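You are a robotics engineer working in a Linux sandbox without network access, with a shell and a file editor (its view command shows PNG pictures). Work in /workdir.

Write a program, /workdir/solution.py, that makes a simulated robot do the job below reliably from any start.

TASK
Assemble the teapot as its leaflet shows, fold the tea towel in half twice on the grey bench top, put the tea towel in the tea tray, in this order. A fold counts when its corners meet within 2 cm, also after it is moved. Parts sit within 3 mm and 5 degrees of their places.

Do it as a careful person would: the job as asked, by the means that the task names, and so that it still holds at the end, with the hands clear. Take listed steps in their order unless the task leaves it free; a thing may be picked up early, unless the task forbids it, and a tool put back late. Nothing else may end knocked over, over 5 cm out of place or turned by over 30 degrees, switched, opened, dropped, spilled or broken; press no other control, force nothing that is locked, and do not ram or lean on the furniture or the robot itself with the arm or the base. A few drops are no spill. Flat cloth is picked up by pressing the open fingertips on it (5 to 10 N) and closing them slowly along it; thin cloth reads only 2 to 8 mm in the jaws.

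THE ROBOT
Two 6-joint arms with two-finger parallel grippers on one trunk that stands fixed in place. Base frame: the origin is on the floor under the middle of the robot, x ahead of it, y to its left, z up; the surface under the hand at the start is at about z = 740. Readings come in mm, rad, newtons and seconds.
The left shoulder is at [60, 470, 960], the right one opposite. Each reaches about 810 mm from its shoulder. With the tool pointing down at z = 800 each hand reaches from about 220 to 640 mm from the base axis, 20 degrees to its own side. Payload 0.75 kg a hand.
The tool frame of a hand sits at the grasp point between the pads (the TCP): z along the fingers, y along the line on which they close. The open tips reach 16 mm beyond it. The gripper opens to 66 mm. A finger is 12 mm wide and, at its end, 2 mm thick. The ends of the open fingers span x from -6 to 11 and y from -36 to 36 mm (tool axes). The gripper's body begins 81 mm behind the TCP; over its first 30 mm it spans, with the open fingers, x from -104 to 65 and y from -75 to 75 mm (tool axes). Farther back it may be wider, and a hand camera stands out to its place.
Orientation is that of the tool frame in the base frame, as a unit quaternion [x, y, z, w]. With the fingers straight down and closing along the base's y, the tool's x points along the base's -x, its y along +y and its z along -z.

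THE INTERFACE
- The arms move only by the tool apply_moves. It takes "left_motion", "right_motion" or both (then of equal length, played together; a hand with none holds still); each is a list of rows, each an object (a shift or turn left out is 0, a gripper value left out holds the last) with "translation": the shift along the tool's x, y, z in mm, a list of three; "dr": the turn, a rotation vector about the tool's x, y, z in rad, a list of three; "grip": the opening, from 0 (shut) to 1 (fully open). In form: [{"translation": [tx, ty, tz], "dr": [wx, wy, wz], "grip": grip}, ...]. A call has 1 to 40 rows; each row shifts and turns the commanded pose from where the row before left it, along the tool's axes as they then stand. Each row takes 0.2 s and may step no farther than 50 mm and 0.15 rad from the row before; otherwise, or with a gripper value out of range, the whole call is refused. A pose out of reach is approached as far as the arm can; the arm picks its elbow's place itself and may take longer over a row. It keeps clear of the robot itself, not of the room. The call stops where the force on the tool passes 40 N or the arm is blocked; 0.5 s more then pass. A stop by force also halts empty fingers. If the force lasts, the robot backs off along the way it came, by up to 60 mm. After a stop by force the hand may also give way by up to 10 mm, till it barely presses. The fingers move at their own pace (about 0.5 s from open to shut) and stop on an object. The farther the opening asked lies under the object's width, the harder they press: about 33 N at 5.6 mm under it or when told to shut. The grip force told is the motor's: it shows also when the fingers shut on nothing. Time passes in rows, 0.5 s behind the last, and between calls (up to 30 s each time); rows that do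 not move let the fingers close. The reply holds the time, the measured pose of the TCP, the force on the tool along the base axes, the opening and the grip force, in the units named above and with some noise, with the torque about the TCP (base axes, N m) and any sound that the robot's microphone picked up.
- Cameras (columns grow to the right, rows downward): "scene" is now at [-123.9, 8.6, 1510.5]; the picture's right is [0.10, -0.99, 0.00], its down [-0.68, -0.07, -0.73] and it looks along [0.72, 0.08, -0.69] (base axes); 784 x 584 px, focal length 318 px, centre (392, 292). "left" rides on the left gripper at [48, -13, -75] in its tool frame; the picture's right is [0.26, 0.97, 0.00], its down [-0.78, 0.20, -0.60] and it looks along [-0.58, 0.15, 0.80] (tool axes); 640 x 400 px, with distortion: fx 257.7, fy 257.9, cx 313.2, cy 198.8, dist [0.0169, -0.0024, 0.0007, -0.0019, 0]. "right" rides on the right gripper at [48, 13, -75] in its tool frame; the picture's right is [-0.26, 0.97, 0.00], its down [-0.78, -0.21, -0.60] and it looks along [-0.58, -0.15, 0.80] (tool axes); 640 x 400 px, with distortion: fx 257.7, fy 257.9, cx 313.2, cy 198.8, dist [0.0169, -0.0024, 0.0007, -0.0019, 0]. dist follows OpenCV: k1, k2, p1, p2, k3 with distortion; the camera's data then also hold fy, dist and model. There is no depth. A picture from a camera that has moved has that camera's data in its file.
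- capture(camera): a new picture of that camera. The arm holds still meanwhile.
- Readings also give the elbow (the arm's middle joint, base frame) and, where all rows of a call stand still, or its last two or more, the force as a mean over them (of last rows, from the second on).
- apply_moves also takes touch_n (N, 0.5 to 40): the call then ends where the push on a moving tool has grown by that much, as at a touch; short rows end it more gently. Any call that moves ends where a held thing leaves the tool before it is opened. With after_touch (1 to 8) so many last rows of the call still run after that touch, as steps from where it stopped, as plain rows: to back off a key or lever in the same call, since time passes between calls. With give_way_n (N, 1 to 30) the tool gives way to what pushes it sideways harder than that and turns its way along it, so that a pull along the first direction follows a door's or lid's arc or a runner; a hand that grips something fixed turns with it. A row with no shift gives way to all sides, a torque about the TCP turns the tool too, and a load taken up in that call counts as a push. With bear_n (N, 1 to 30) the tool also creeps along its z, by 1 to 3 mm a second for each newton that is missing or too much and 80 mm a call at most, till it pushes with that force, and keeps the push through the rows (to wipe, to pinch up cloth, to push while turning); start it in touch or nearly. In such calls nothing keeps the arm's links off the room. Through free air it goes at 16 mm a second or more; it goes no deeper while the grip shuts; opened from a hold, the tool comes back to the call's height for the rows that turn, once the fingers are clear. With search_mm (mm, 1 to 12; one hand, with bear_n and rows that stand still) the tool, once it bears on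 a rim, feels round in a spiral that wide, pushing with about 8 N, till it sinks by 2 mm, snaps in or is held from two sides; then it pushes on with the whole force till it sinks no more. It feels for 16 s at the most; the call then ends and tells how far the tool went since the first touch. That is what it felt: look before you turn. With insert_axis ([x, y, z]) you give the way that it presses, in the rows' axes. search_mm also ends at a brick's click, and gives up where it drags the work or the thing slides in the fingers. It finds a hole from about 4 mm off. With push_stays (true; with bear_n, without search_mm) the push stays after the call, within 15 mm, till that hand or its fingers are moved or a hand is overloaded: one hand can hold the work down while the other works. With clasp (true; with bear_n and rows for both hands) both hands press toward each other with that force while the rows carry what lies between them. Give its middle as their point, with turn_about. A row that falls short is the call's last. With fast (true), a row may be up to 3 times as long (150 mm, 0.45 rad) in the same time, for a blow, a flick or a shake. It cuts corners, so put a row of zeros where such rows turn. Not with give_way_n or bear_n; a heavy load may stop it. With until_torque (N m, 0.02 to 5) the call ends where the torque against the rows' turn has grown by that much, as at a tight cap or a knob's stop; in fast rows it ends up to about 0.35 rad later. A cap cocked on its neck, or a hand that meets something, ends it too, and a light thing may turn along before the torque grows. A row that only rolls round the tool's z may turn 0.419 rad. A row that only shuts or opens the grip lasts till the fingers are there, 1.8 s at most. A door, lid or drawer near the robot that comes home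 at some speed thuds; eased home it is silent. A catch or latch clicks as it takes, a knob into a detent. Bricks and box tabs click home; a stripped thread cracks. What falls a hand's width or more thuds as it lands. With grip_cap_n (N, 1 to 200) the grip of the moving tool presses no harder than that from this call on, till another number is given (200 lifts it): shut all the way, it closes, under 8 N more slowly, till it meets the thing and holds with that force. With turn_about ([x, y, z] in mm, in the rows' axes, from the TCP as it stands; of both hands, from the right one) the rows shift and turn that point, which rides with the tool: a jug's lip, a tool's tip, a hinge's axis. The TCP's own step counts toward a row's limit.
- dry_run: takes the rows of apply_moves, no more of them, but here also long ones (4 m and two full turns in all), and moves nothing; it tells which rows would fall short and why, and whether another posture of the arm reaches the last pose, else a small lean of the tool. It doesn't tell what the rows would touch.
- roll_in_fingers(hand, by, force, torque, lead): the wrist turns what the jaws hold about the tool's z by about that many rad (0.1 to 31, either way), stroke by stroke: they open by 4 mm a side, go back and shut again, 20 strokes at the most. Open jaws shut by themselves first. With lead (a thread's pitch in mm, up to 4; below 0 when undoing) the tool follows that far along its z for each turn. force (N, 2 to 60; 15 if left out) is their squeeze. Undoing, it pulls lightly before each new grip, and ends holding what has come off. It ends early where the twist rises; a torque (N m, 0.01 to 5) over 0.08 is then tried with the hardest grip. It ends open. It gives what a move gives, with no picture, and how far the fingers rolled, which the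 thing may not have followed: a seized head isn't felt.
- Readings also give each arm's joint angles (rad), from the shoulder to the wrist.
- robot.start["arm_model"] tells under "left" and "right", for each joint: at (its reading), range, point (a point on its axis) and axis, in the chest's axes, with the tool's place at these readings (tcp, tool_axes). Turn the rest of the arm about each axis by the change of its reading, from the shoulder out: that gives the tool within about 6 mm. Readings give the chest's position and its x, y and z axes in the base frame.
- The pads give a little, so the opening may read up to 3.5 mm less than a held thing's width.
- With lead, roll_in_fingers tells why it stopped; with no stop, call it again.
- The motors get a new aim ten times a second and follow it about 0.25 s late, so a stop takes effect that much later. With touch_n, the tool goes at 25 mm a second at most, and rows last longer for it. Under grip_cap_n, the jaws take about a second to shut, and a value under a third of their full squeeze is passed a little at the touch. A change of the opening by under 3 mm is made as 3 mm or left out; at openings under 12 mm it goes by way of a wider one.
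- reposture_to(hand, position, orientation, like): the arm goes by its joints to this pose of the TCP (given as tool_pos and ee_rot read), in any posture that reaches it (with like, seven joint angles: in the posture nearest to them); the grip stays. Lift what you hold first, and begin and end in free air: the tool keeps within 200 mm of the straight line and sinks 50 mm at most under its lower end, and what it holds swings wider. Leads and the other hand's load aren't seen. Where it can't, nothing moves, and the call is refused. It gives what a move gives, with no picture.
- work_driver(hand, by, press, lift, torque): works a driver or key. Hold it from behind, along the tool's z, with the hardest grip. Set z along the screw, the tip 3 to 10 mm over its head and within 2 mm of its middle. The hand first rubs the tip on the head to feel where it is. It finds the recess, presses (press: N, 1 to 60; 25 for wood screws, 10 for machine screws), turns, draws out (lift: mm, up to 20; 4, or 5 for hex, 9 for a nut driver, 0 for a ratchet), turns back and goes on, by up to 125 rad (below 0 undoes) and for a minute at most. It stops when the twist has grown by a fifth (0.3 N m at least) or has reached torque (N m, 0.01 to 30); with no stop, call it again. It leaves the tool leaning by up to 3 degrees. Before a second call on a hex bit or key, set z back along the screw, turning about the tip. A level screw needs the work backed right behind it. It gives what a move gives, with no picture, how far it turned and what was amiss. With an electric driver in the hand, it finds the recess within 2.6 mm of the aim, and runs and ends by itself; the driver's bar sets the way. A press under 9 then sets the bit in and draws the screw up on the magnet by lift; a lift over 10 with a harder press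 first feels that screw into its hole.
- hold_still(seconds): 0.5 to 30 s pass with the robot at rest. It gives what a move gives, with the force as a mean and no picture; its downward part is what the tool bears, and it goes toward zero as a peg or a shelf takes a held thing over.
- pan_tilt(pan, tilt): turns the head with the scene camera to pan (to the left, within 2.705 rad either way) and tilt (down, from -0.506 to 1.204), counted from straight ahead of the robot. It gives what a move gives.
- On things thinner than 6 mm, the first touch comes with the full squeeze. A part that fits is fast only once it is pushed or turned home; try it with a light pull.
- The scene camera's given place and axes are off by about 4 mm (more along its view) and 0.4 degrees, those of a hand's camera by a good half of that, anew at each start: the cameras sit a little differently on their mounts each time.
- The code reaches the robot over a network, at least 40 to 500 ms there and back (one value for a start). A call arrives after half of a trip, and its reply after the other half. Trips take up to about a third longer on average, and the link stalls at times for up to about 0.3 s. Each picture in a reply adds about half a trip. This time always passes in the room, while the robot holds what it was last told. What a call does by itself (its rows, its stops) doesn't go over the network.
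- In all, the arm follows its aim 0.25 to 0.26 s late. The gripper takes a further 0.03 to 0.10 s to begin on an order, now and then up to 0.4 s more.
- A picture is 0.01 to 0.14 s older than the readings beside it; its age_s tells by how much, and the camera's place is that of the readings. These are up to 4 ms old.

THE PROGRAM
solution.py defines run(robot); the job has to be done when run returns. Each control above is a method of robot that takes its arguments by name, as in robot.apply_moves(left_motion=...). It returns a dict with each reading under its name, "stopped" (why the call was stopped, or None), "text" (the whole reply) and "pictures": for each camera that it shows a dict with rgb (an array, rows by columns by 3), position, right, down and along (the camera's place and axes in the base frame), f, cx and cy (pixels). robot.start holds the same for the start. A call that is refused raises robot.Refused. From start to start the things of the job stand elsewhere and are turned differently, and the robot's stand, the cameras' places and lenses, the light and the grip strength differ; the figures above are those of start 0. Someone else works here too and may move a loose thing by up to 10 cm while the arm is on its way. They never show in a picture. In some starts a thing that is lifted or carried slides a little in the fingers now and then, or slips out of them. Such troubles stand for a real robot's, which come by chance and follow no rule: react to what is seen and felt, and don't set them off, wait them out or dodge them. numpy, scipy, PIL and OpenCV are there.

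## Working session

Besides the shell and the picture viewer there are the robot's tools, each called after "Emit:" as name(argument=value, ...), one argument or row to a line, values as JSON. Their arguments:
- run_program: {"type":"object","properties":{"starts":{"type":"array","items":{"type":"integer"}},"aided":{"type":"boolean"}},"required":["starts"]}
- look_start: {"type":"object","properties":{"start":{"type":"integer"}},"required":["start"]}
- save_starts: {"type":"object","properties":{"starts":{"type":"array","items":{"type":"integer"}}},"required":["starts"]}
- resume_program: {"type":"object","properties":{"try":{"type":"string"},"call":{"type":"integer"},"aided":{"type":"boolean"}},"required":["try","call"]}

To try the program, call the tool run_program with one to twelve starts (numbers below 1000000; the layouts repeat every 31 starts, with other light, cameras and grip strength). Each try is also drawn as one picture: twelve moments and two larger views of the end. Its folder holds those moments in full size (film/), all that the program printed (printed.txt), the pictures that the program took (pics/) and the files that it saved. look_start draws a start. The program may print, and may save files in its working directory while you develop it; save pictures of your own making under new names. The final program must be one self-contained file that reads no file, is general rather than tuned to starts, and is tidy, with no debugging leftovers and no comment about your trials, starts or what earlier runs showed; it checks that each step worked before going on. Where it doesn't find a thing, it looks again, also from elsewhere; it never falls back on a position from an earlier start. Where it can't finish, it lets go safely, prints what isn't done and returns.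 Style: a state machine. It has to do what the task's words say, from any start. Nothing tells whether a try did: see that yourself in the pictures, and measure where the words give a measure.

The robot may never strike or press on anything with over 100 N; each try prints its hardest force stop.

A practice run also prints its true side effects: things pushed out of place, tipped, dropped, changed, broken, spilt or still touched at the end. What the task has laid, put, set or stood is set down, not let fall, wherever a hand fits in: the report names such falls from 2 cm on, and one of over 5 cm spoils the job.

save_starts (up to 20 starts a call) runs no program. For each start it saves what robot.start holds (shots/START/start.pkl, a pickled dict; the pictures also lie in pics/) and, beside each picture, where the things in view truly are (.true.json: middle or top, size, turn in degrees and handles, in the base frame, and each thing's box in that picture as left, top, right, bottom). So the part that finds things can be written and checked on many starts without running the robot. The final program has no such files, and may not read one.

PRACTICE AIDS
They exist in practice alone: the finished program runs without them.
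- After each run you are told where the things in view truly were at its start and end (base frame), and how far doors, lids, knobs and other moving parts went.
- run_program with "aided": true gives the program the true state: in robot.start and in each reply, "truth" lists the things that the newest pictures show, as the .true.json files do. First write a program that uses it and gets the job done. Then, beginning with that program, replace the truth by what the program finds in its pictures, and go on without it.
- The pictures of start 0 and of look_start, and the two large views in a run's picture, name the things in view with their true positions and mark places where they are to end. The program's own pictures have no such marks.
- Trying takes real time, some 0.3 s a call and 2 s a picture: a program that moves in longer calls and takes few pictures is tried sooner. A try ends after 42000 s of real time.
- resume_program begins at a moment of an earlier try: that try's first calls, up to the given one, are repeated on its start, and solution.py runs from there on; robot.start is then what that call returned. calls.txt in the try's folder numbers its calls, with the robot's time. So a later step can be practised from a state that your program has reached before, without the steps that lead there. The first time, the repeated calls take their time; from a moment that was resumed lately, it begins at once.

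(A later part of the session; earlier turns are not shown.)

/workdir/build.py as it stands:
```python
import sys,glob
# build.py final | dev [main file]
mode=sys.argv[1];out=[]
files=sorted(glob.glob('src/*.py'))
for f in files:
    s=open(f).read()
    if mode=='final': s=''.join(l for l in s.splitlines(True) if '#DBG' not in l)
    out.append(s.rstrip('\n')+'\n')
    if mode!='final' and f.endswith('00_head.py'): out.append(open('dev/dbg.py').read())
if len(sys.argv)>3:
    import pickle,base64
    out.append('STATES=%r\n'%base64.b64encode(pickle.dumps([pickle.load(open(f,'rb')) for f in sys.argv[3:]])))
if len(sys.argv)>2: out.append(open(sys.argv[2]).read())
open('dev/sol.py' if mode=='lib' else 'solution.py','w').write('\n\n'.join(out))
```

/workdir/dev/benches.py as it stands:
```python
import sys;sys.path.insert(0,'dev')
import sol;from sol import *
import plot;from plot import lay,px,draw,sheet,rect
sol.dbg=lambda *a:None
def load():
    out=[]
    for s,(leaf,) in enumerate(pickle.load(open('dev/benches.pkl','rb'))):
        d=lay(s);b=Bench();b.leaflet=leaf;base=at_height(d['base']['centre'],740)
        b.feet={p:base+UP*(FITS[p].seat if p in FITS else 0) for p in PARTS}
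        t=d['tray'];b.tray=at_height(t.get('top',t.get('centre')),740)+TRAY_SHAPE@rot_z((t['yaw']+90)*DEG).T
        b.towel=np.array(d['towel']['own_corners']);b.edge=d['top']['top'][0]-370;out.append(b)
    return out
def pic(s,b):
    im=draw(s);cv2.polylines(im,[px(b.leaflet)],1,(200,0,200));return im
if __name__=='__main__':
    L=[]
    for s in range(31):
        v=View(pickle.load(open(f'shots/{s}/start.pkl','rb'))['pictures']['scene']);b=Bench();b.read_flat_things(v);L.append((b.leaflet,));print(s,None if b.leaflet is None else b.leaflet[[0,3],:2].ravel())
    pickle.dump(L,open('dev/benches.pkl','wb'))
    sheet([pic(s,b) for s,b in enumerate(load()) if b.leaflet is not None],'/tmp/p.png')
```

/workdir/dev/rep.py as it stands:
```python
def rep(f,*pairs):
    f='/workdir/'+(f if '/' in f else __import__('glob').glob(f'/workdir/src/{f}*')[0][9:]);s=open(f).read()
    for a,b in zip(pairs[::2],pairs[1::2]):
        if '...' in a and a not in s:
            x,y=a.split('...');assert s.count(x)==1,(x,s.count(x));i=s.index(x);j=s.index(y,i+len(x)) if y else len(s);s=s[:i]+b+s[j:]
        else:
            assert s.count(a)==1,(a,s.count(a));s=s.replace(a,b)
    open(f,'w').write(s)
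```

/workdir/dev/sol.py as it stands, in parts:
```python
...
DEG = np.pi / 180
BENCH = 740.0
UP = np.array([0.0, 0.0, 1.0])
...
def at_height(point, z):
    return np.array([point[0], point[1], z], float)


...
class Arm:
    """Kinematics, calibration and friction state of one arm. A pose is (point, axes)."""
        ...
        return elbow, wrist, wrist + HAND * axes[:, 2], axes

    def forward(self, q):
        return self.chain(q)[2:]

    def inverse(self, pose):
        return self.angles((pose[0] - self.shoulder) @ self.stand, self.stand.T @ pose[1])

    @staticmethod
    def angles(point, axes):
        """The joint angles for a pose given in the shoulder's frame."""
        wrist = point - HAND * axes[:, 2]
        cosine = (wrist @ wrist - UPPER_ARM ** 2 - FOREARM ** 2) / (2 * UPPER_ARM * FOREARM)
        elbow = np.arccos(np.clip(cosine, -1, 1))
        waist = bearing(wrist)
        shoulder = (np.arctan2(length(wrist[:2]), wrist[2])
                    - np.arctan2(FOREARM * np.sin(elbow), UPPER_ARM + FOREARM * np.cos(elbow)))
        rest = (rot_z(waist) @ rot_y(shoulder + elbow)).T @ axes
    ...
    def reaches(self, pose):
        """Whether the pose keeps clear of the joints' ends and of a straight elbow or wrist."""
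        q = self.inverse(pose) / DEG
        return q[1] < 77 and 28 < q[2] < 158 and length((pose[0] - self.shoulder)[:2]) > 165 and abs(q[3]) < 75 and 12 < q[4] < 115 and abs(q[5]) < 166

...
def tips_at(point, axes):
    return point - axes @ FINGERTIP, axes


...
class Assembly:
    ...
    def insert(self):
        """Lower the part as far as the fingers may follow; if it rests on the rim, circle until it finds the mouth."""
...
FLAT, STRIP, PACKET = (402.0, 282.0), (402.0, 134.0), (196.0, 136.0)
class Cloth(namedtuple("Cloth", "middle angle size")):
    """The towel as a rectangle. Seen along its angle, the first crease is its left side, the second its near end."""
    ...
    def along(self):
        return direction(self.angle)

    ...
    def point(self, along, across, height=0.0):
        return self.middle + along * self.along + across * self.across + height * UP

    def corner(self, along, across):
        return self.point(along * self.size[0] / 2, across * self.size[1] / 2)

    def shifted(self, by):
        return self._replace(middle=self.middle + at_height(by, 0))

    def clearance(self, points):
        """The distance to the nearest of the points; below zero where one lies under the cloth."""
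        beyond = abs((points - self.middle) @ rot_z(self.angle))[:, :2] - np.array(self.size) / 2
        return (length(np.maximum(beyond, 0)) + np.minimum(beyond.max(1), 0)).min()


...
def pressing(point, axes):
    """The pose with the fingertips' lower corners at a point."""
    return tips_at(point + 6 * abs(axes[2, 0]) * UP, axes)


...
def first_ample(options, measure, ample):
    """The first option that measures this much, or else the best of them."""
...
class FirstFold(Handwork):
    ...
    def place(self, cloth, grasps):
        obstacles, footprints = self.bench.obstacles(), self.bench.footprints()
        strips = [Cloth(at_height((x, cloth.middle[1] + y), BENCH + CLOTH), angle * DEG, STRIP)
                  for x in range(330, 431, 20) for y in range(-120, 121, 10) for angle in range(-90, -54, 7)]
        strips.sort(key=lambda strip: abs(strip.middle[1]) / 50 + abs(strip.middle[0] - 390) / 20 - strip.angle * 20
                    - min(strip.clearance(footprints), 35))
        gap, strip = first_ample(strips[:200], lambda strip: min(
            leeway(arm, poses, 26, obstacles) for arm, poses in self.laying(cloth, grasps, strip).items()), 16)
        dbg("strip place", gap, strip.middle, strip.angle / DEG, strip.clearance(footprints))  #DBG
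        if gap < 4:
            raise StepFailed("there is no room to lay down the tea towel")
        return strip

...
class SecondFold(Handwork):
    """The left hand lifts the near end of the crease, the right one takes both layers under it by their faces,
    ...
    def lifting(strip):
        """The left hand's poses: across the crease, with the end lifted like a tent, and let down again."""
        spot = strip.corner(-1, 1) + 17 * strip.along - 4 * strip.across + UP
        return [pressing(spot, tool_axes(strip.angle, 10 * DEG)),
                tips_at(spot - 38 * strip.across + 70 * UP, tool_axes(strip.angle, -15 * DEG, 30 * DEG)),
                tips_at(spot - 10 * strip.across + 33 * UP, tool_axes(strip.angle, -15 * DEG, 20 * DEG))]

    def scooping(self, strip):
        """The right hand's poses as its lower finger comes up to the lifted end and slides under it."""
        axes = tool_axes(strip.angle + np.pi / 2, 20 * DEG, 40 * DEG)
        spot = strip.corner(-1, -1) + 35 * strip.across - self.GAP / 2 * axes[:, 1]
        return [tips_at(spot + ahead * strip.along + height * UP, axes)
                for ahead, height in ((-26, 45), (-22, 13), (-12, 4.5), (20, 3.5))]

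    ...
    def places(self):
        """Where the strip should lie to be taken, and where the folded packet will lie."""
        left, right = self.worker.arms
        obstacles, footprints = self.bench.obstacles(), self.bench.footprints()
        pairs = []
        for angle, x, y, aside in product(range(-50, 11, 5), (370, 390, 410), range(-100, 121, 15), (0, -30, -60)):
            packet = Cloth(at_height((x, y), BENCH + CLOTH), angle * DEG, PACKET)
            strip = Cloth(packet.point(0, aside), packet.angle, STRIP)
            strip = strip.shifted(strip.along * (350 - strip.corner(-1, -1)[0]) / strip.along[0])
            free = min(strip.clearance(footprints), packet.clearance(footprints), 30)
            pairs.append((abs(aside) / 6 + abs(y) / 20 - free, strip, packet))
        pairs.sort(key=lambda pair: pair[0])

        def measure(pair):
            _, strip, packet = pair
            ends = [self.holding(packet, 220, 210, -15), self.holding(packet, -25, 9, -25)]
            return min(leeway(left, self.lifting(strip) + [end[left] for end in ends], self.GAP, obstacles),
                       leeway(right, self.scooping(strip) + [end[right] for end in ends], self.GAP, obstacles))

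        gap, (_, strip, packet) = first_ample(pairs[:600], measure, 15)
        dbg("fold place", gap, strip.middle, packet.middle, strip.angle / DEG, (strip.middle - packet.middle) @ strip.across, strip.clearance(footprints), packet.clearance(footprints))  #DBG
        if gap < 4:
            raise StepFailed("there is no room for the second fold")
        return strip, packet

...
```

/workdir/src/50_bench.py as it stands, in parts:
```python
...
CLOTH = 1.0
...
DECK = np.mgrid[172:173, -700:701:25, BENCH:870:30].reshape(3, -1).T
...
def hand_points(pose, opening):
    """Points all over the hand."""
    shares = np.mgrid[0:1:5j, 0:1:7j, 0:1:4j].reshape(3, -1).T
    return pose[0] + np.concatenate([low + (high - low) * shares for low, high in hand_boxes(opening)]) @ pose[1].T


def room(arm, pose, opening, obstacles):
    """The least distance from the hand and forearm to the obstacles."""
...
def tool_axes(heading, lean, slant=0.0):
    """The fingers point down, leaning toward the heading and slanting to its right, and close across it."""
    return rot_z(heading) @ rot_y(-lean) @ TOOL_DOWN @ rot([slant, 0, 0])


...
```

Emit:
run_program(
  starts=[0,3,7,9,17,19,21,24,29],
  aided=true,
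)

```text
start 0: the program ran to its end; ended at 10 s after 4 calls; force stops 0; side effects: none; picture: runs/049_start0/film.png
truly, at the start (base frame, mm): teapot warmer base middle [519.0, 439.0, 746.0], turned -9.0 degrees; candle dish middle [668.0, -109.0, 746.0], turned -111.0 degrees; tealight middle [694.0, -316.0, 748.0], turned 129.0 degrees; warmer ring middle [609.0, 590.0, 762.0], turned -161.0 degrees; enamel teapot middle [327.0, 484.0, 786.0], turned -103.0 degrees; tea strainer middle [490.0, 689.0, 773.0], turned -99.0 degrees; teapot lid middle [632.0, 94.0, 756.0], turned 110.0 degrees; tea towel middle [435.0, 151.0, 741.0], its own corners [[286.0, -54.0, 742.0], [568.0, -56.0, 741.0], [577.0, 347.0, 741.0], [295.0, 349.0, 744.0]], 100% lying open; grey bench top top [600.0, 150.0, 740.0], turned -90.0 degrees; tray top [435.0, -213.0, 746.0], turned -91.0 degrees
truly, at the end (base frame, mm): teapot warmer base middle [519.0, 439.0, 746.0], turned -9.0 degrees; candle dish middle [668.0, -109.0, 746.0], turned -111.0 degrees; tealight middle [694.0, -316.0, 748.0], turned 129.0 degrees; warmer ring middle [609.0, 590.0, 762.0], turned -161.0 degrees; enamel teapot middle [327.0, 484.0, 786.0], turned -103.0 degrees; tea strainer middle [490.0, 689.0, 773.0], turned -99.0 degrees; teapot lid middle [632.0, 94.0, 756.0], turned 110.0 degrees; tea towel middle [435.0, 151.0, 741.0], its own corners [[286.0, -54.0, 742.0], [568.0, -56.0, 741.0], [577.0, 347.0, 741.0], [295.0, 349.0, 744.0]], 100% lying open; grey bench top top [600.0, 150.0, 740.0], turned -90.0 degrees; tray top [435.0, -213.0, 746.0], turned -91.0 degrees

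start 3: the program ran to its end; ended at 14 s after 4 calls; force stops 0; side effects: none; picture: runs/049_start3/film.png
truly, at the start (base frame, mm): teapot warmer base middle [469.0, 262.0, 746.0], turned -93.0 degrees; candle dish middle [584.0, -47.0, 746.0], turned 97.0 degrees; tealight middle [566.0, -428.0, 748.0], turned -140.0 degrees; warmer ring middle [552.0, 451.0, 762.0], turned 77.0 degrees; enamel teapot middle [294.0, 294.0, 786.0], turned -110.0 degrees; tea strainer middle [593.0, 237.0, 773.0], turned 23.0 degrees; teapot lid middle [448.0, -572.0, 756.0], turned 2.0 degrees; tea towel middle [402.0, -69.0, 741.0], its own corners [[241.0, -263.0, 741.0], [521.0, -284.0, 741.0], [556.0, 117.0, 741.0], [276.0, 137.0, 743.0]], 100% lying open; grey bench top top [550.0, -50.0, 740.0], turned -90.0 degrees; tray top [339.0, -379.0, 746.0], turned -92.0 degrees; tea tray middle [339.0, -379.0, 749.0], turned -92.0 degrees
truly, at the end (base frame, mm): teapot warmer base middle [469.0, 262.0, 746.0], turned -93.0 degrees; candle dish middle [584.0, -47.0, 746.0], turned 97.0 degrees; tealight middle [566.0, -428.0, 748.0], turned -140.0 degrees; warmer ring middle [552.0, 451.0, 762.0], turned 77.0 degrees; enamel teapot middle [294.0, 294.0, 786.0], turned -110.0 degrees; tea strainer middle [593.0, 237.0, 773.0], turned 23.0 degrees; teapot lid middle [448.0, -572.0, 756.0], turned 2.0 degrees; tea towel middle [402.0, -69.0, 741.0], its own corners [[241.0, -263.0, 741.0], [521.0, -284.0, 741.0], [556.0, 117.0, 741.0], [276.0, 137.0, 743.0]], 100% lying open; grey bench top top [550.0, -50.0, 740.0], turned -90.0 degrees; tray top [339.0, -379.0, 746.0], turned -92.0 degrees; tea tray middle [339.0, -379.0, 749.0], turned -92.0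 degrees; notched panel middle [460.0, 975.0, 865.0], turned -90.0 degrees

start 7: the program ran to its end; ended at 14 s after 4 calls; force stops 0; side effects: none; picture: runs/049_start7/film.png
truly, at the start (base frame, mm): teapot warmer base middle [484.0, 335.0, 746.0], turned -95.0 degrees; candle dish middle [445.0, -450.0, 746.0], turned -110.0 degrees; tealight middle [609.0, -202.0, 748.0], turned -35.0 degrees; warmer ring middle [635.0, 481.0, 762.0], turned 51.0 degrees; enamel teapot middle [305.0, 406.0, 786.0], turned -93.0 degrees; tea strainer middle [662.0, 213.0, 773.0], turned -148.0 degrees; teapot lid middle [753.0, -336.0, 756.0], turned -45.0 degrees; tea towel middle [455.0, 48.0, 741.0], its own corners [[335.0, -174.0, 741.0], [614.0, -139.0, 741.0], [569.0, 261.0, 741.0], [291.0, 226.0, 744.0]], 100% lying open; grey bench top top [600.0, 50.0, 740.0], turned -90.0 degrees; tray top [382.0, -279.0, 746.0], turned -81.0 degrees; tea tray middle [382.0, -279.0, 749.0], turned -81.0 degrees
truly, at the end (base frame, mm): teapot warmer base middle [484.0, 335.0, 746.0], turned -95.0 degrees; candle dish middle [445.0, -450.0, 746.0], turned -110.0 degrees; tealight middle [609.0, -202.0, 748.0], turned -35.0 degrees; warmer ring middle [635.0, 481.0, 762.0], turned 51.0 degrees; enamel teapot middle [305.0, 406.0, 786.0], turned -93.0 degrees; tea strainer middle [662.0, 213.0, 773.0], turned -148.0 degrees; teapot lid middle [753.0, -336.0, 756.0], turned -45.0 degrees; tea towel middle [455.0, 48.0, 741.0], its own corners [[335.0, -174.0, 741.0], [614.0, -139.0, 741.0], [569.0, 261.0, 741.0], [291.0, 226.0, 744.0]], 100% lying open; grey bench top top [600.0, 50.0, 740.0], turned -90.0 degrees; tray top [382.0, -279.0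, 746.0], turned -81.0 degrees

start 9: the program ran to its end; ended at 13 s after 4 calls; force stops 0; side effects: none; picture: runs/049_start9/film.png
truly, at the start (base frame, mm): teapot warmer base middle [526.0, 275.0, 746.0], turned -172.0 degrees; candle dish middle [643.0, -465.0, 746.0], turned -85.0 degrees; tealight middle [607.0, -210.0, 748.0], turned 31.0 degrees; warmer ring middle [685.0, 412.0, 762.0], turned 33.0 degrees; enamel teapot middle [358.0, 295.0, 786.0], turned -101.0 degrees; tea strainer middle [504.0, 442.0, 773.0], turned -16.0 degrees; teapot lid middle [631.0, -320.0, 756.0], turned 115.0 degrees; tea towel middle [413.0, -59.0, 741.0], its own corners [[260.0, -260.0, 741.0], [541.0, -269.0, 741.0], [559.0, 133.0, 741.0], [278.0, 142.0, 744.0]], 100% lying open; grey bench top top [600.0, -50.0, 740.0], turned -90.0 degrees; tray top [384.0, -427.0, 746.0], turned -96.0 degrees; tea tray middle [384.0, -427.0, 749.0], turned -96.0 degrees
truly, at the end (base frame, mm): teapot warmer base middle [526.0, 275.0, 746.0], turned -172.0 degrees; candle dish middle [643.0, -465.0, 746.0], turned -85.0 degrees; tealight middle [607.0, -210.0, 748.0], turned 31.0 degrees; warmer ring middle [685.0, 412.0, 762.0], turned 33.0 degrees; enamel teapot middle [358.0, 295.0, 786.0], turned -101.0 degrees; tea strainer middle [504.0, 442.0, 773.0], turned -16.0 degrees; teapot lid middle [631.0, -320.0, 756.0], turned 115.0 degrees; tea towel middle [413.0, -59.0, 741.0], its own corners [[260.0, -260.0, 741.0], [541.0, -269.0, 741.0], [559.0, 133.0, 741.0], [278.0, 142.0, 744.0]], 100% lying open; grey bench top top [600.0, -50.0, 740.0], turned -90.0 degrees; tray top [384.0, -427.0, 746.0], turned -96.0 degrees; tea tray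 middle [384.0, -427.0, 749.0], turned -96.0 degrees

start 17: the program ran to its end; ended at 11 s after 4 calls; force stops 0; side effects: none; picture: runs/049_start17/film.png
truly, at the start (base frame, mm): teapot warmer base middle [611.0, 353.0, 746.0], turned 84.0 degrees; candle dish middle [737.0, -279.0, 746.0], turned -118.0 degrees; tealight middle [647.0, -98.0, 748.0], turned -150.0 degrees; warmer ring middle [574.0, 534.0, 762.0], turned -158.0 degrees; enamel teapot middle [326.0, 433.0, 786.0], turned -85.0 degrees; tea strainer middle [461.0, 518.0, 773.0], turned -95.0 degrees; teapot lid middle [647.0, -495.0, 756.0], turned -93.0 degrees; tea towel middle [435.0, 51.0, 741.0], its own corners [[286.0, -154.0, 742.0], [568.0, -156.0, 741.0], [577.0, 247.0, 741.0], [295.0, 249.0, 744.0]], 100% lying open; grey bench top top [600.0, 50.0, 740.0], turned -90.0 degrees; tray top [390.0, -284.0, 746.0], turned -84.0 degrees
truly, at the end (base frame, mm): teapot warmer base middle [611.0, 353.0, 746.0], turned 84.0 degrees; candle dish middle [737.0, -279.0, 746.0], turned -118.0 degrees; tealight middle [647.0, -98.0, 748.0], turned -150.0 degrees; warmer ring middle [574.0, 534.0, 762.0], turned -158.0 degrees; enamel teapot middle [326.0, 433.0, 786.0], turned -85.0 degrees; tea strainer middle [461.0, 518.0, 773.0], turned -95.0 degrees; teapot lid middle [647.0, -495.0, 756.0], turned -93.0 degrees; tea towel middle [435.0, 51.0, 741.0], its own corners [[286.0, -154.0, 742.0], [568.0, -156.0, 741.0], [577.0, 247.0, 741.0], [295.0, 249.0, 744.0]], 100% lying open; grey bench top top [600.0, 50.0, 740.0], turned -90.0 degrees; tray top [390.0, -284.0, 746.0], turned -84.0 degrees

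start 19: the program ran to its end; ended at 13 s after 4 calls; force stops 0; side effects: none; picture: runs/049_start19/film.png
truly, at the start (base frame, mm): teapot warmer base middle [499.0, 242.0, 746.0], turned -80.0 degrees; candle dish middle [614.0, -101.0, 746.0], turned -106.0 degrees; tealight middle [628.0, -295.0, 748.0], turned -111.0 degrees; warmer ring middle [637.0, 284.0, 762.0], turned 87.0 degrees; enamel teapot middle [319.0, 336.0, 786.0], turned -93.0 degrees; tea strainer middle [518.0, 369.0, 773.0], turned 123.0 degrees; teapot lid middle [753.0, -448.0, 756.0], turned 83.0 degrees; tea towel middle [435.0, -49.0, 741.0], its own corners [[286.0, -254.0, 742.0], [568.0, -256.0, 741.0], [577.0, 147.0, 741.0], [295.0, 149.0, 744.0]], 100% lying open; grey bench top top [600.0, -50.0, 740.0], turned -90.0 degrees; tray top [410.0, -398.0, 746.0], turned -109.0 degrees; tea tray middle [410.0, -398.0, 749.0], turned -109.0 degrees
truly, at the end (base frame, mm): teapot warmer base middle [499.0, 242.0, 746.0], turned -80.0 degrees; candle dish middle [614.0, -101.0, 746.0], turned -106.0 degrees; tealight middle [628.0, -295.0, 748.0], turned -111.0 degrees; warmer ring middle [637.0, 284.0, 762.0], turned 87.0 degrees; enamel teapot middle [319.0, 336.0, 786.0], turned -93.0 degrees; tea strainer middle [518.0, 369.0, 773.0], turned 123.0 degrees; teapot lid middle [753.0, -448.0, 756.0], turned 83.0 degrees; tea towel middle [435.0, -49.0, 741.0], its own corners [[286.0, -254.0, 742.0], [568.0, -256.0, 741.0], [577.0, 147.0, 741.0], [295.0, 149.0, 744.0]], 100% lying open; grey bench top top [600.0, -50.0, 740.0], turned -90.0 degrees; tray top [410.0, -398.0, 746.0], turned -109.0 degrees; tea tray middle [410.0, -398.0, 749.0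], turned -109.0 degrees

start 21: the program ran to its end; ended at 10 s after 4 calls; force stops 0; side effects: none; picture: runs/049_start21/film.png
truly, at the start (base frame, mm): teapot warmer base middle [476.0, 445.0, 746.0], turned -99.0 degrees; candle dish middle [668.0, -205.0, 746.0], turned 22.0 degrees; tealight middle [607.0, 69.0, 748.0], turned 16.0 degrees; warmer ring middle [620.0, 483.0, 762.0], turned -83.0 degrees; enamel teapot middle [326.0, 463.0, 786.0], turned -91.0 degrees; tea strainer middle [552.0, 617.0, 773.0], turned -90.0 degrees; teapot lid middle [630.0, -96.0, 756.0], turned 90.0 degrees; tea towel middle [398.0, 168.0, 741.0], its own corners [[251.0, -37.0, 741.0], [532.0, -38.0, 741.0], [538.0, 364.0, 741.0], [257.0, 365.0, 744.0]], 100% lying open; grey bench top top [600.0, 150.0, 740.0], turned -90.0 degrees; tray top [391.0, -238.0, 746.0], turned -76.0 degrees; tea tray middle [391.0, -238.0, 749.0], turned -76.0 degrees
truly, at the end (base frame, mm): teapot warmer base middle [476.0, 445.0, 746.0], turned -99.0 degrees; candle dish middle [668.0, -205.0, 746.0], turned 22.0 degrees; tealight middle [607.0, 69.0, 748.0], turned 16.0 degrees; warmer ring middle [620.0, 483.0, 762.0], turned -83.0 degrees; enamel teapot middle [326.0, 463.0, 786.0], turned -91.0 degrees; tea strainer middle [552.0, 617.0, 773.0], turned -90.0 degrees; teapot lid middle [630.0, -96.0, 756.0], turned 90.0 degrees; tea towel middle [398.0, 168.0, 741.0], its own corners [[251.0, -37.0, 741.0], [532.0, -38.0, 741.0], [538.0, 364.0, 741.0], [257.0, 365.0, 744.0]], 100% lying open; grey bench top top [600.0, 150.0, 740.0], turned -90.0 degrees; tray top [391.0, -238.0, 746.0], turned -76.0 degrees

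start 24: the program ran to its end; ended at 11 s after 4 calls; force stops 0; side effects: none; picture: runs/049_start24/film.png
truly, at the start (base frame, mm): teapot warmer base middle [490.0, 394.0, 746.0], turned -93.0 degrees; candle dish middle [584.0, -283.0, 746.0], turned -173.0 degrees; tealight middle [612.0, -493.0, 748.0], turned -122.0 degrees; warmer ring middle [630.0, 374.0, 762.0], turned -87.0 degrees; enamel teapot middle [312.0, 407.0, 786.0], turned -95.0 degrees; tea strainer middle [490.0, 527.0, 773.0], turned 1.0 degrees; teapot lid middle [699.0, -323.0, 756.0], turned -145.0 degrees; tea towel middle [446.0, 35.0, 741.0], its own corners [[297.0, -169.0, 741.0], [578.0, -172.0, 741.0], [588.0, 230.0, 741.0], [307.0, 233.0, 744.0]], 100% lying open; grey bench top top [600.0, 50.0, 740.0], turned -90.0 degrees; tray top [401.0, -334.0, 746.0], turned -90.0 degrees
truly, at the end (base frame, mm): teapot warmer base middle [490.0, 394.0, 746.0], turned -93.0 degrees; candle dish middle [584.0, -283.0, 746.0], turned -173.0 degrees; tealight middle [612.0, -493.0, 748.0], turned -122.0 degrees; warmer ring middle [630.0, 374.0, 762.0], turned -87.0 degrees; enamel teapot middle [312.0, 407.0, 786.0], turned -95.0 degrees; tea strainer middle [490.0, 527.0, 773.0], turned 1.0 degrees; teapot lid middle [699.0, -323.0, 756.0], turned -145.0 degrees; tea towel middle [446.0, 35.0, 741.0], its own corners [[297.0, -169.0, 741.0], [578.0, -172.0, 741.0], [588.0, 230.0, 741.0], [307.0, 233.0, 744.0]], 100% lying open; grey bench top top [600.0, 50.0, 740.0], turned -90.0 degrees; tray top [401.0, -334.0, 746.0], turned -90.0 degrees

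start 29: the program ran to its end; ended at 13 s after 4 calls; force stops 0; side effects: none; picture: runs/049_start29/film.png
truly, at the start (base frame, mm): teapot warmer base middle [494.0, 287.0, 746.0], turned -112.0 degrees; candle dish middle [578.0, -11.0, 746.0], turned -165.0 degrees; tealight middle [564.0, -514.0, 748.0], turned -125.0 degrees; warmer ring middle [549.0, 498.0, 762.0], turned 95.0 degrees; enamel teapot middle [268.0, 342.0, 786.0], turned 77.0 degrees; tea strainer middle [413.0, 457.0, 773.0], turned 2.0 degrees; teapot lid middle [755.0, -283.0, 756.0], turned 162.0 degrees; tea towel middle [371.0, -23.0, 741.0], its own corners [[225.0, -229.0, 741.0], [506.0, -228.0, 741.0], [511.0, 173.0, 741.0], [230.0, 173.0, 744.0]], 100% lying open; grey bench top top [550.0, 0.0, 740.0], turned -90.0 degrees; tray top [349.0, -365.0, 746.0], turned -96.0 degrees; tea tray middle [349.0, -365.0, 749.0], turned -96.0 degrees
truly, at the end (base frame, mm): teapot warmer base middle [494.0, 287.0, 746.0], turned -112.0 degrees; candle dish middle [578.0, -11.0, 746.0], turned -165.0 degrees; tealight middle [564.0, -514.0, 748.0], turned -125.0 degrees; warmer ring middle [549.0, 498.0, 762.0], turned 95.0 degrees; enamel teapot middle [268.0, 342.0, 786.0], turned 77.0 degrees; tea strainer middle [413.0, 457.0, 773.0], turned 2.0 degrees; teapot lid middle [755.0, -283.0, 756.0], turned 162.0 degrees; tea towel middle [371.0, -23.0, 741.0], its own corners [[225.0, -229.0, 741.0], [506.0, -228.0, 741.0], [511.0, 173.0, 741.0], [230.0, 173.0, 744.0]], 100% lying open; grey bench top top [550.0, 0.0, 740.0], turned -90.0 degrees; tray top [349.0, -365.0, 746.0], turned -96.0 degrees; tea tray middle [349.0, -365.0, 749.0], turned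 -96.0 degrees
```

```bash
cd /workdir && python build.py lib && cat > /tmp/a.py <<'E'
import sys;sys.path.insert(0,'dev')
from benches import *
L=pickle.load(open('dev/benches.pkl','rb'))
for s in (0,3,7,9,17,19,21,24,29):
    l=pickle.load(open(f'runs/049_start{s}/leaf.pkl','rb'));L[s]=(l,);print(s,l[[0,3],:2].ravel())
pickle.dump(L,open('dev/benches.pkl','wb'))
class W: pass
w=W();w.left,w.right=w.arms=Arm('left'),Arm('right');w.bench=None
f=SecondFold(w)
for ang in (-75,-60,-50,-40,-30):
  for x,y in ((340,0),(340,-100),(300,-50),(340,100)):
    st=Cloth(np.array([0,0,741.]),ang*DEG,STRIP);st=st.shifted(np.array([x,y,0])-st.corner(-1,-1))
    o=[]
    for a,ps in ((w.left,f.lifting(st)[:2]),(w.right,f.scooping(st)[::3])):
        for p in ps: o.append(('ok ' if a.reaches(p) else 'NO ')+str((a.inverse(p)/DEG)[1:].round().astype(int))+f'{room(a,p,44,DECK):.0f}')
    print(ang,x,y,*o)
E
python /tmp/a.py | tr -s ' '; cd /workdir; PYTHONPATH=dev python dev/plan_t.py | tr -s ' ' | cut -c1-260
```

```text
0 [696.6 222.1 709.4 641.9]
3 [ 702. -106.1 728. 313.1]
7 [731. 72. 738. 492.]
9 [ 680.2 -123. 683.8 297. ]
17 [791.5 -7.5 788.5 412.5]
19 [ 761.9 -144.6 722.1 273.6]
21 [762.2 109.3 715.8 526.7]
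24 [766.7 -0.2 720.3 417.2]
29 [655. -57.4 721. 357.4]
-75 340 0 ok [74 33 -5 64 31]161 NO [ 87 0 -21 119 20]110 NO [ 90 0 -39 112 55]53 NO [ 94 0 -39 107 55]32
-75 340 -100 NO [90 0 -4 80 23]78 NO [ 88 0 -24 117 15]96 ok [ 66 49 -37 90 67]92 ok [ 64 62 -39 80 72]83
-75 300 -50 NO [79 24 -4 68 24]131 NO [ 87 0 -24 117 15]97 ok [ 75 30 -35 101 66]53 ok [ 70 50 -36 88 73]49
-75 340 100 ok [59 64 -8 49 41]213 NO [ 87 0 -18 121 27]128 NO [ 90 0 -38 114 57]53 NO [ 94 0 -38 110 58]31
-60 340 0 ok [65 51 -3 54 16]189 NO [ 87 0 -26 114 8]119 NO [ 90 0 -42 104 45]52 NO [ 80 29 -42 88 55]58
-60 340 -100 NO [90 0 -1 80 8]80 NO [ 87 0 -28 111 3]103 ok [ 60 61 -43 78 63]65 ok [ 61 70 -46 69 67]58
-60 300 -50 ok [68 45 -2 57 9]164 NO [ 87 0 -28 112 3]105 ok [ 67 47 -40 87 62]33 ok [ 66 59 -42 77 67]28
-60 340 100 ok [54 75 -6 43 27]204 NO [ 74 27 -21 105 21]183 NO [ 90 0 -42 105 46]52 NO [ 94 0 -42 101 47]29
-50 340 0 ok [61 60 -1 49 5]194 NO [ 87 0 -29 111 0]124 NO [ 78 24 -43 89 46]51 ok [ 75 40 -45 78 52]46
-50 340 -100 NO [83 16 0 72 -2]114 NO [ 87 0 -30 107 -5]107 ok [ 56 70 -47 70 61]51 ok [ 58 76 -52 62 65]46
-50 300 -50 ok [63 56 0 52 -2]155 NO [ 87 0 -30 108 -5]109 ok [ 63 56 -43 78 59]21 ok [ 63 65 -47 69 64]19
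-50 340 100 ok [50 81 -4 39 16]195 ok [ 65 44 -24 94 17]216 NO [ 90 0 -43 99 40]51 NO [ 94 0 -43 94 40]27
-40 340 0 ok [57 68 1 45 -7]185 ok [ 73 29 -30 94 0]180 ok [ 70 41 -45 77 46]42 ok [ 71 48 -48 68 49]38
-40 340 -100 ok [ 73 35 2 62 -14]152 NO [ 87 0 -32 103 -13]110 ok [ 52 78 -52 62 59]42 ok [ 56 81 -58 55 63]38
-40 300 -50 ok [ 59 64 3 48 -15]145 NO [ 74 27 -31 92 -6]166 ok [ 58 65 -47 70 57]15 ok [ 60 71 -52 62 61]12
-40 340 100 ok [47 88 -1 35 4]185 ok [ 58 58 -27 85 14]219 NO [ 90 0 -44 93 33]42 NO [ 94 0 -44 88 33]26
-30 340 0 ok [ 53 75 4 42 -19]165 ok [ 62 49 -32 81 -2]211 ok [ 64 53 -49 66 45]35 ok [ 67 56 -52 59 47]34
-30 340 -100 ok [ 68 46 5 57 -26]162 NO [ 87 0 -33 98 -22]112 ok [ 49 85 -58 54 58]35 ok [ 53 86 -65 48 62]34
-30 300 -50 ok [ 55 71 6 45 -28]125 ok [ 63 48 -33 78 -8]172 ok [ 54 74 -52 61 56]7 ok [ 58 77 -58 54 59]7
-30 340 100 ok [44 94 2 32 -9]165 ok [ 52 70 -30 77 10]211 NO [ 90 0 -44 86 26]35 NO [ 94 0 -44 81 26]24Traceback (most recent call last):
  File "/workdir/dev/plan_t.py", line 1, in <module>
    from benches import *
  File "/workdir/dev/benches.py", line 2, in <module>
    import sol;from sol import *
    ^^^^^^^^^^
  File "/workdir/dev/sol.py", line 8, in <module>
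    import cv2
ModuleNotFoundError: No module named 'cv2'
```

View /tmp/p.png

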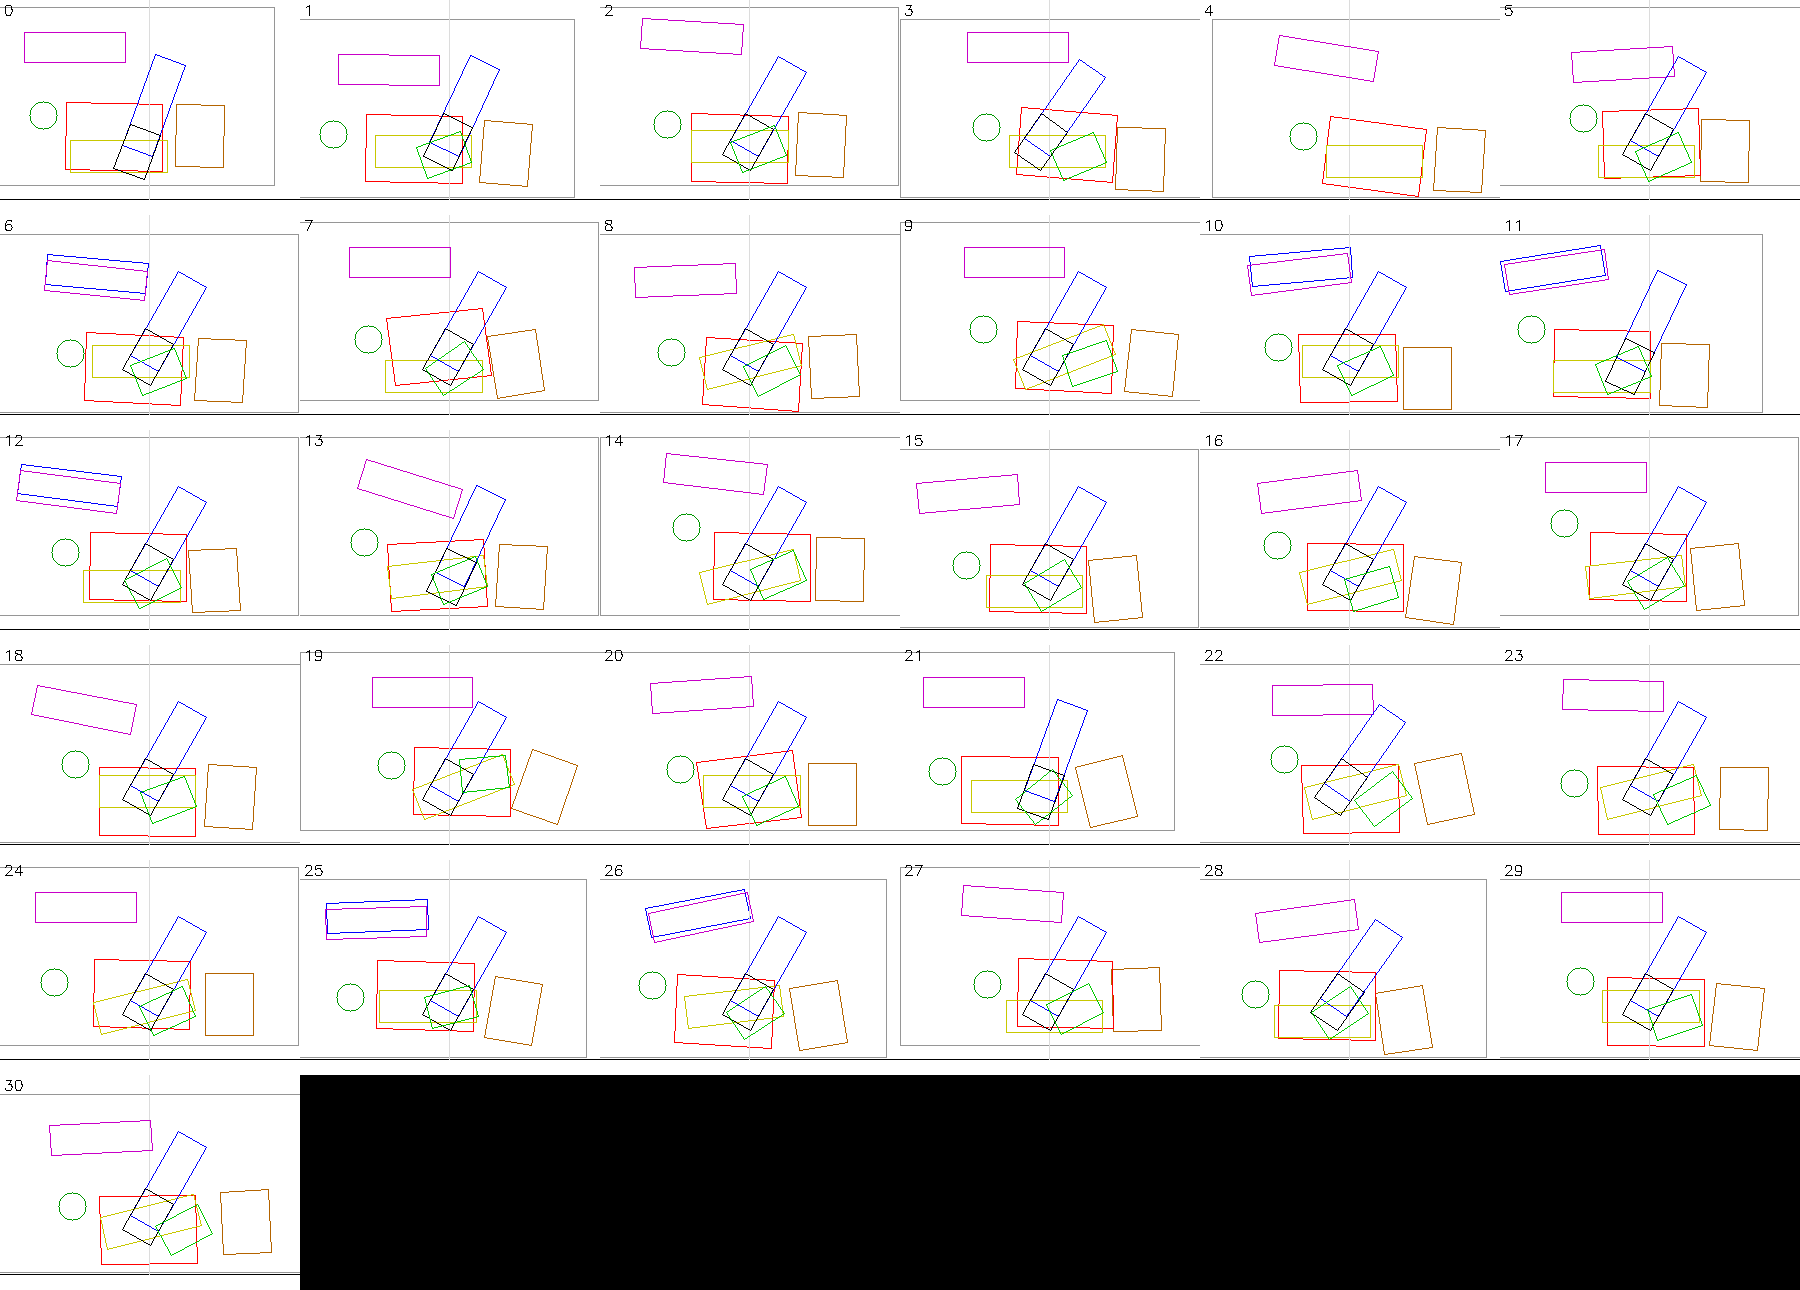

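```bash
cd /workdir && cat > /tmp/a.py <<'E'
import sys;sys.path.insert(0,'dev')
from benches import *
class W: pass
w=W();L,R=w.left,w.right=w.arms=Arm('left'),Arm('right');w.bench=None
f=SecondFold(w)
st=Cloth(np.array([0,0,741.]),-45*DEG,STRIP);st=st.shifted(np.array([340,-50,0])-st.corner(-1,-1))
spot = st.corner(-1, 1) + 17 * st.along - 4 * st.across + UP
s2=st.shifted(-13*st.along)
for lean in (-15,-5,5,15,25):
  o=[]
  for slant in (30,36,42):
    t=tips_at(spot - 38 * st.across + 70 * UP, tool_axes(st.angle, lean * DEG, slant * DEG));l=tips_at(spot - 10 * st.across + 33 * UP, tool_axes(st.angle, lean * DEG, (slant-10) * DEG))
    g=[min(room(L,a,2,hand_points(b,44)),room(R,b,44,hand_points(a,2))) for a,b in [(t,p) for p in f.scooping(s2)]+[(l,f.scooping(s2)[-1])]]
    o.append(f'{slant} {L.reaches(t)} {L.inverse(t)[2]/DEG:.0f} {np.round(g)}')
  print(lean,*o)
E
python /tmp/a.py | tr -s ' '
```

```text
-15 30 False 0 [48. 51. 48. 27. 30.] 36 False 0 [51. 52. 48. 32. 38.] 42 False 0 [52. 52. 49. 37. 47.]
-5 30 False 8 [45. 36. 31. 19. 24.] 36 False 9 [50. 41. 35. 26. 33.] 42 False 9 [51. 46. 40. 33. 38.]
5 30 True 39 [37. 23. 17. 15. 14.] 36 True 38 [46. 30. 25. 19. 14.] 42 True 36 [51. 39. 33. 22. 18.]
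15 30 True 54 [33. 20. 12. 4. 0.] 36 True 52 [36. 28. 21. 8. 0.] 42 True 50 [39. 37. 30. 15. 10.]
25 30 True 66 [12. 19. 12. 0. 0.] 36 True 64 [13. 21. 19. 1. 0.] 42 True 61 [23. 22. 22. 12. 6.]
```

```bash
cd /workdir && python - <<'E'
import sys;sys.path.insert(0,'dev')
from rep import rep
rep('85','    @staticmethod\n    def lifting(strip):...    def scooping','''    def lifting(self, strip):
        """The left hand's poses: across the crease, with the end lifted like a tent, and let down again."""
        spot = strip.corner(-1, 1) + 17 * strip.along - 4 * strip.across + UP
        choices = ([pressing(spot, tool_axes(strip.angle, max(lean + 15, 10) * DEG)),
                    tips_at(spot - 38 * strip.across + 70 * UP, tool_axes(strip.angle, lean * DEG, slant * DEG)),
                    tips_at(spot - 10 * strip.across + 33 * UP, tool_axes(strip.angle, lean * DEG, (slant - 10) * DEG))]
                   for lean, slant in ((-15, 30), (-10, 31), (-5, 33), (0, 36), (5, 40)))
        return first_ample(choices, lambda poses: min(self.worker.left.inverse(pose)[2] for pose in poses), 33 * DEG)[1]

''',
'        for angle, x, y, aside in product(...        def measure','''        for angle, x, y, near in product(range(-55, 11, 5), (370, 390, 410), range(-100, 121, 10), (350, 330)):
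            packet = Cloth(at_height((x, y), BENCH + CLOTH), angle * DEG, PACKET)
            for aside in (0, -20, -40, -60, -80):
                strip = Cloth(packet.point(0, aside), packet.angle, STRIP)
                strip = strip.shifted(strip.along * (near - strip.corner(-1, -1)[0]) / strip.along[0])
                if right.reaches(self.scooping(strip)[0]):
                    free = min(strip.clearance(footprints), packet.clearance(footprints), 30)
                    pairs.append((abs(aside) / 6 + abs(y) / 20 - near / 5 - free, strip, packet))
        pairs.sort(key=lambda pair: pair[0])

''','pairs[:600]','pairs[:1500]')
E
python build.py lib; python dev/plan_t.py | tr -s ' ' | sed 's/strip place/SP/;s/fold place/FP/;s/slide//g;s/left/L/g;s/right/R/g' | tr -d "()'," | cut -c1-260
```

```text
0 [15 -15 15 0] 31 SP 38 [350. 126.] -90 35 FP 19 [562. -10.] [370. 60.] -20 0 29 25  [] 12 [562. -10.] -20 27 NO HAND CAN SLIDE THE TEA TOWEL 3.5s
1 [15 -15 15 0] 73 SP 46 [370. 106.] -90 36 FP 19 [562. -63.] [390. 0.] -20 0 34 44  [L 12 R 12] 12 [562. -63.] -20 28  [R 17] 17 [355. 22.] 110 24 1.8s
2 [15 -15 15 0] 31 SP 21 [390. 40.] -90 32 FP 23 [558. -97.] [390. 0.] -30 -0 38 40  [L 10 R 10] 10 [558. -97.] -30 23  [R 18] 18 [381. -39.] 112 35 1.8s
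3  [R 2] 2 [408. -53.] -95 19 [15 -15 15 0] 22 SP 16 [370. -33.] -90 38 FP 30 [ 547. -132.] [390. 0.] -40 0 52 40  [L 10 R 10] 10 [ 547. -132.] -40 27  [R 19] 19 [ 349. -122.] 113 16 2.1s
4 [15 -15 15 0] 41 SP 17 [ 330. -106.] -90 31 FP 20 [ 560. -159.] [370. -70.] -25 0 28 23  [L 11 R 11] 11 [ 560. -159.] -25 27  [R 17] 17 [ 348. -202.] 112 17 5.4s
5  [R 2] 2 [404. 1.] -88 6 [15 -15 15 0] 6 SP 7 [330. 11.] -90 23 FP 29 [ 547. -122.] [390. 10.] -40 0 32 39  [L 12 R 12] 12 [ 547. -122.] -40 28  [R 19] 19 [348. -58.] 114 15 2.4s
6  [R 2] 2 [360. 44.] -93 -22 [15 -25 15 0] 25 SP 34 [390. 34.] -90 28 FP 25 [ 553. -114.] [390. 0.] -35 -0 41 39  [L 10 R 10] 10 [ 553. -114.] -35 24  [R 19] 19 [348. -39.] 112 18 1.7s
7  [R 2] 2 [452. 54.] -84 13 [15 -25 15 0] 13 SP 16 [330. 64.] -90 31 FP 20 [560. -79.] [390. 0.] -25 -0 32 40  [L 12 R 12] 12 [560. -79.] -25 30  [R 19] 19 [362. -21.] -236 19 1.8s
8 [15 -15 15 0] 25 SP 28 [390. -4.] -76 37 FP 30 [ 547. -132.] [390. 0.] -40 0 52 40  [L 10 R 10] 10 [ 547. -132.] -40 27  [R 20] 20 [353. -96.] -243 16 1.8s
9 [15 -15 15 0] 55 SP 46 [410. -64.] -69 43 FP 28 [ 547. -142.] [390. -10.] -40 0 33 39  [L 8 R 8] 8 [ 547. -142.] -40 33  [R 19] 19 [ 382. -168.] 109 36 1.9s
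10 [15 -15 15 0] 25 SP 20 [390. -4.] -90 20 FP 30 [ 547. -132.] [390. 0.] -40 0 64 40  [L 10 R 10] 10 [ 547. -132.] -40 24  [R 20] 20 [353. -69.] 115 20 1.9s
11 [15 -15 15 10] 34 SP 35 [330. 196.] -90 31 FP 19 [560. 1.] [370. 90.] -25 0 19 23  [L 8 R 8] 14 [560. 1.] -25 19  [L 18] 18 [355. 109.] 113 23 3.8s
12  [R 2] 2 [432. 62.] -91 23 [15 -25 15 0] 23 SP 20 [350. 72.] -90 39 FP 20 [560. -79.] [390. 0.] -25 -0 35 40  [L 12 R 12] 12 [560. -79.] -25 30  [R 18] 18 [362. -15.] -242 24 1.8s
13 [15 -15 15 0] 34 SP 20 [390. 48.] -83 38 FP 26 [ 553. -100.] [410. 0.] -35 -0 35 59  [L 10 R 10] 10 [ 553. -100.] -35 27  [R 19] 19 [375. -42.] 112 39 1.8s
14 [15 -15 15 0] 22 SP 27 [390. -4.] -76 45 FP 30 [ 547. -132.] [390. 0.] -40 0 41 40  [L 10 R 10] 10 [ 547. -132.] -40 28  [R 19] 19 [ 396. -120.] 114 39 2.0s
15  [R 2] 2 [382. 62.] -91 4 [15 -25 15 0] 20 SP 25 [330. 62.] -90 29 FP 26 [ 553. -100.] [410. 0.] -35 -0 36 51  [L 13 R 13] 13 [ 553. -100.] -35 5  [R 20] 20 [355. -16.] -239 15 1.8s
16 [15 -15 15 0] 13 SP 22 [390. -6.] -76 39 FP 30 [ 547. -132.] [390. 0.] -40 0 83 40  [L 10 R 10] 10 [ 547. -132.] -40 29  [R 19] 19 [341. -93.] 107 16 1.7s
17 [15 -15 15 0] 13 SP 39 [390. 56.] -83 36 FP 20 [560. -79.] [390. 0.] -25 -0 36 40  [L 10 R 10] 10 [560. -79.] -25 27  [R 18] 18 [364. -28.] -239 23 1.8s
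18 [15 -15 15 0] 37 SP 22 [390. 7.] -90 41 FP 30 [ 547. -132.] [390. 0.] -40 0 47 40  [L 10 R 10] 10 [ 547. -132.] -40 28  [R 19] 19 [358. -80.] 111 28 1.9s
19  [R 2] 2 [432. -38.] -91 19 [15 -25 15 0] 19 SP 17 [410. -58.] -69 23 FP 24 [ 547. -132.] [390. 0.] -40 0 61 40  [L 8 R 8] 8 [ 547. -132.] -40 26  [R 17] 17 [ 466. -145.] 96 39 2.2s
20 [15 -15 15 0] 14 SP 19 [390. -11.] -90 34 FP 30 [ 547. -132.] [390. 0.] -40 0 43 40  [L 9 R 9] 9 [ 547. -132.] -40 25  [R 20] 20 [351. -90.] 115 18 1.8s
21 [15 -15 15 0] 20 SP 36 [370. 124.] -90 44 FP 20 [560. -30.] [410. 40.] -25 0 31 50  [L 9 R 9] 11 [560. -30.] -25 25  [R 19] 19 [368. 22.] -231 22 2.1s
22 [15 -15 15 0] 16 SP 17 [390. -26.] -76 45 FP 30 [ 547. -132.] [390. 0.] -40 0 63 40  [L 9 R 9] 9 [ 547. -132.] -40 27  [R 21] 21 [ 360. -143.] -233 16 1.9s
23 [15 -15 15 0] 34 SP 19 [390. -6.] -76 45 FP 30 [ 547. -132.] [390. 0.] -40 0 91 40  [L 10 R 10] 10 [ 547. -132.] -40 26  [R 19] 19 [ 357. -136.] 114 24 1.8s
24 [15 -15 15 0] 60 SP 62 [390. 20.] -76 43 FP 25 [ 553. -114.] [390. 0.] -35 -0 42 39  [L 10 R 10] 10 [ 553. -114.] -35 27  [R 19] 19 [372. -77.] 115 31 1.7s
25 [15 -15 15 0] 50 SP 42 [390. 90.] -90 44 FP 23 [558. -97.] [390. 0.] -30 -0 33 40  [L 12 R 12] 12 [558. -97.] -30 25  [R 17] 17 [389. -8.] 105 39 1.7s
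26 [15 -15 15 0] 42 SP 40 [390. 64.] -83 38 FP 26 [ 553. -100.] [410. 0.] -35 -0 37 58  [L 11 R 11] 11 [ 553. -100.] -35 26  [R 20] 20 [364. -26.] -236 21 1.8s
27  [R 3] 3 [444. -33.] -91 22 [15 -25 15 0] 22 SP 24 [350. -23.] -90 39 FP 25 [ 553. -114.] [390. 0.] -35 -0 54 39  [L 10 R 10] 10 [ 553. -114.] -35 28  [R 19] 19 [ 382. -108.] -243 35 1.9s
28  [R 2] 2 [396. 112.] -91 16 [15 -25 15 0] 16 SP 21 [330. 112.] -90 25 FP 25 [553. -60.] [410. 40.] -35 -0 31 35  [L 13 R 13] 13 [553. -60.] -35 0  [L 20] 20 [364. 38.] -236 21 1.9s
29 [15 -15 15 0] 24 SP 16 [390. -8.] -90 39 FP 30 [ 547. -132.] [390. 0.] -40 0 59 40  [L 10 R 10] 10 [ 547. -132.] -40 24  [R 19] 19 [ 347. -106.] 109 20 1.9s
30 [15 -15 15 0] 52 SP 20 [390. -6.] -76 45 FP 30 [ 547. -132.] [390. 0.] -40 0 78 40  [L 10 R 10] 10 [ 547. -132.] -40 23  [R 20] 20 [ 356. -146.] -242 21 1.9s
```

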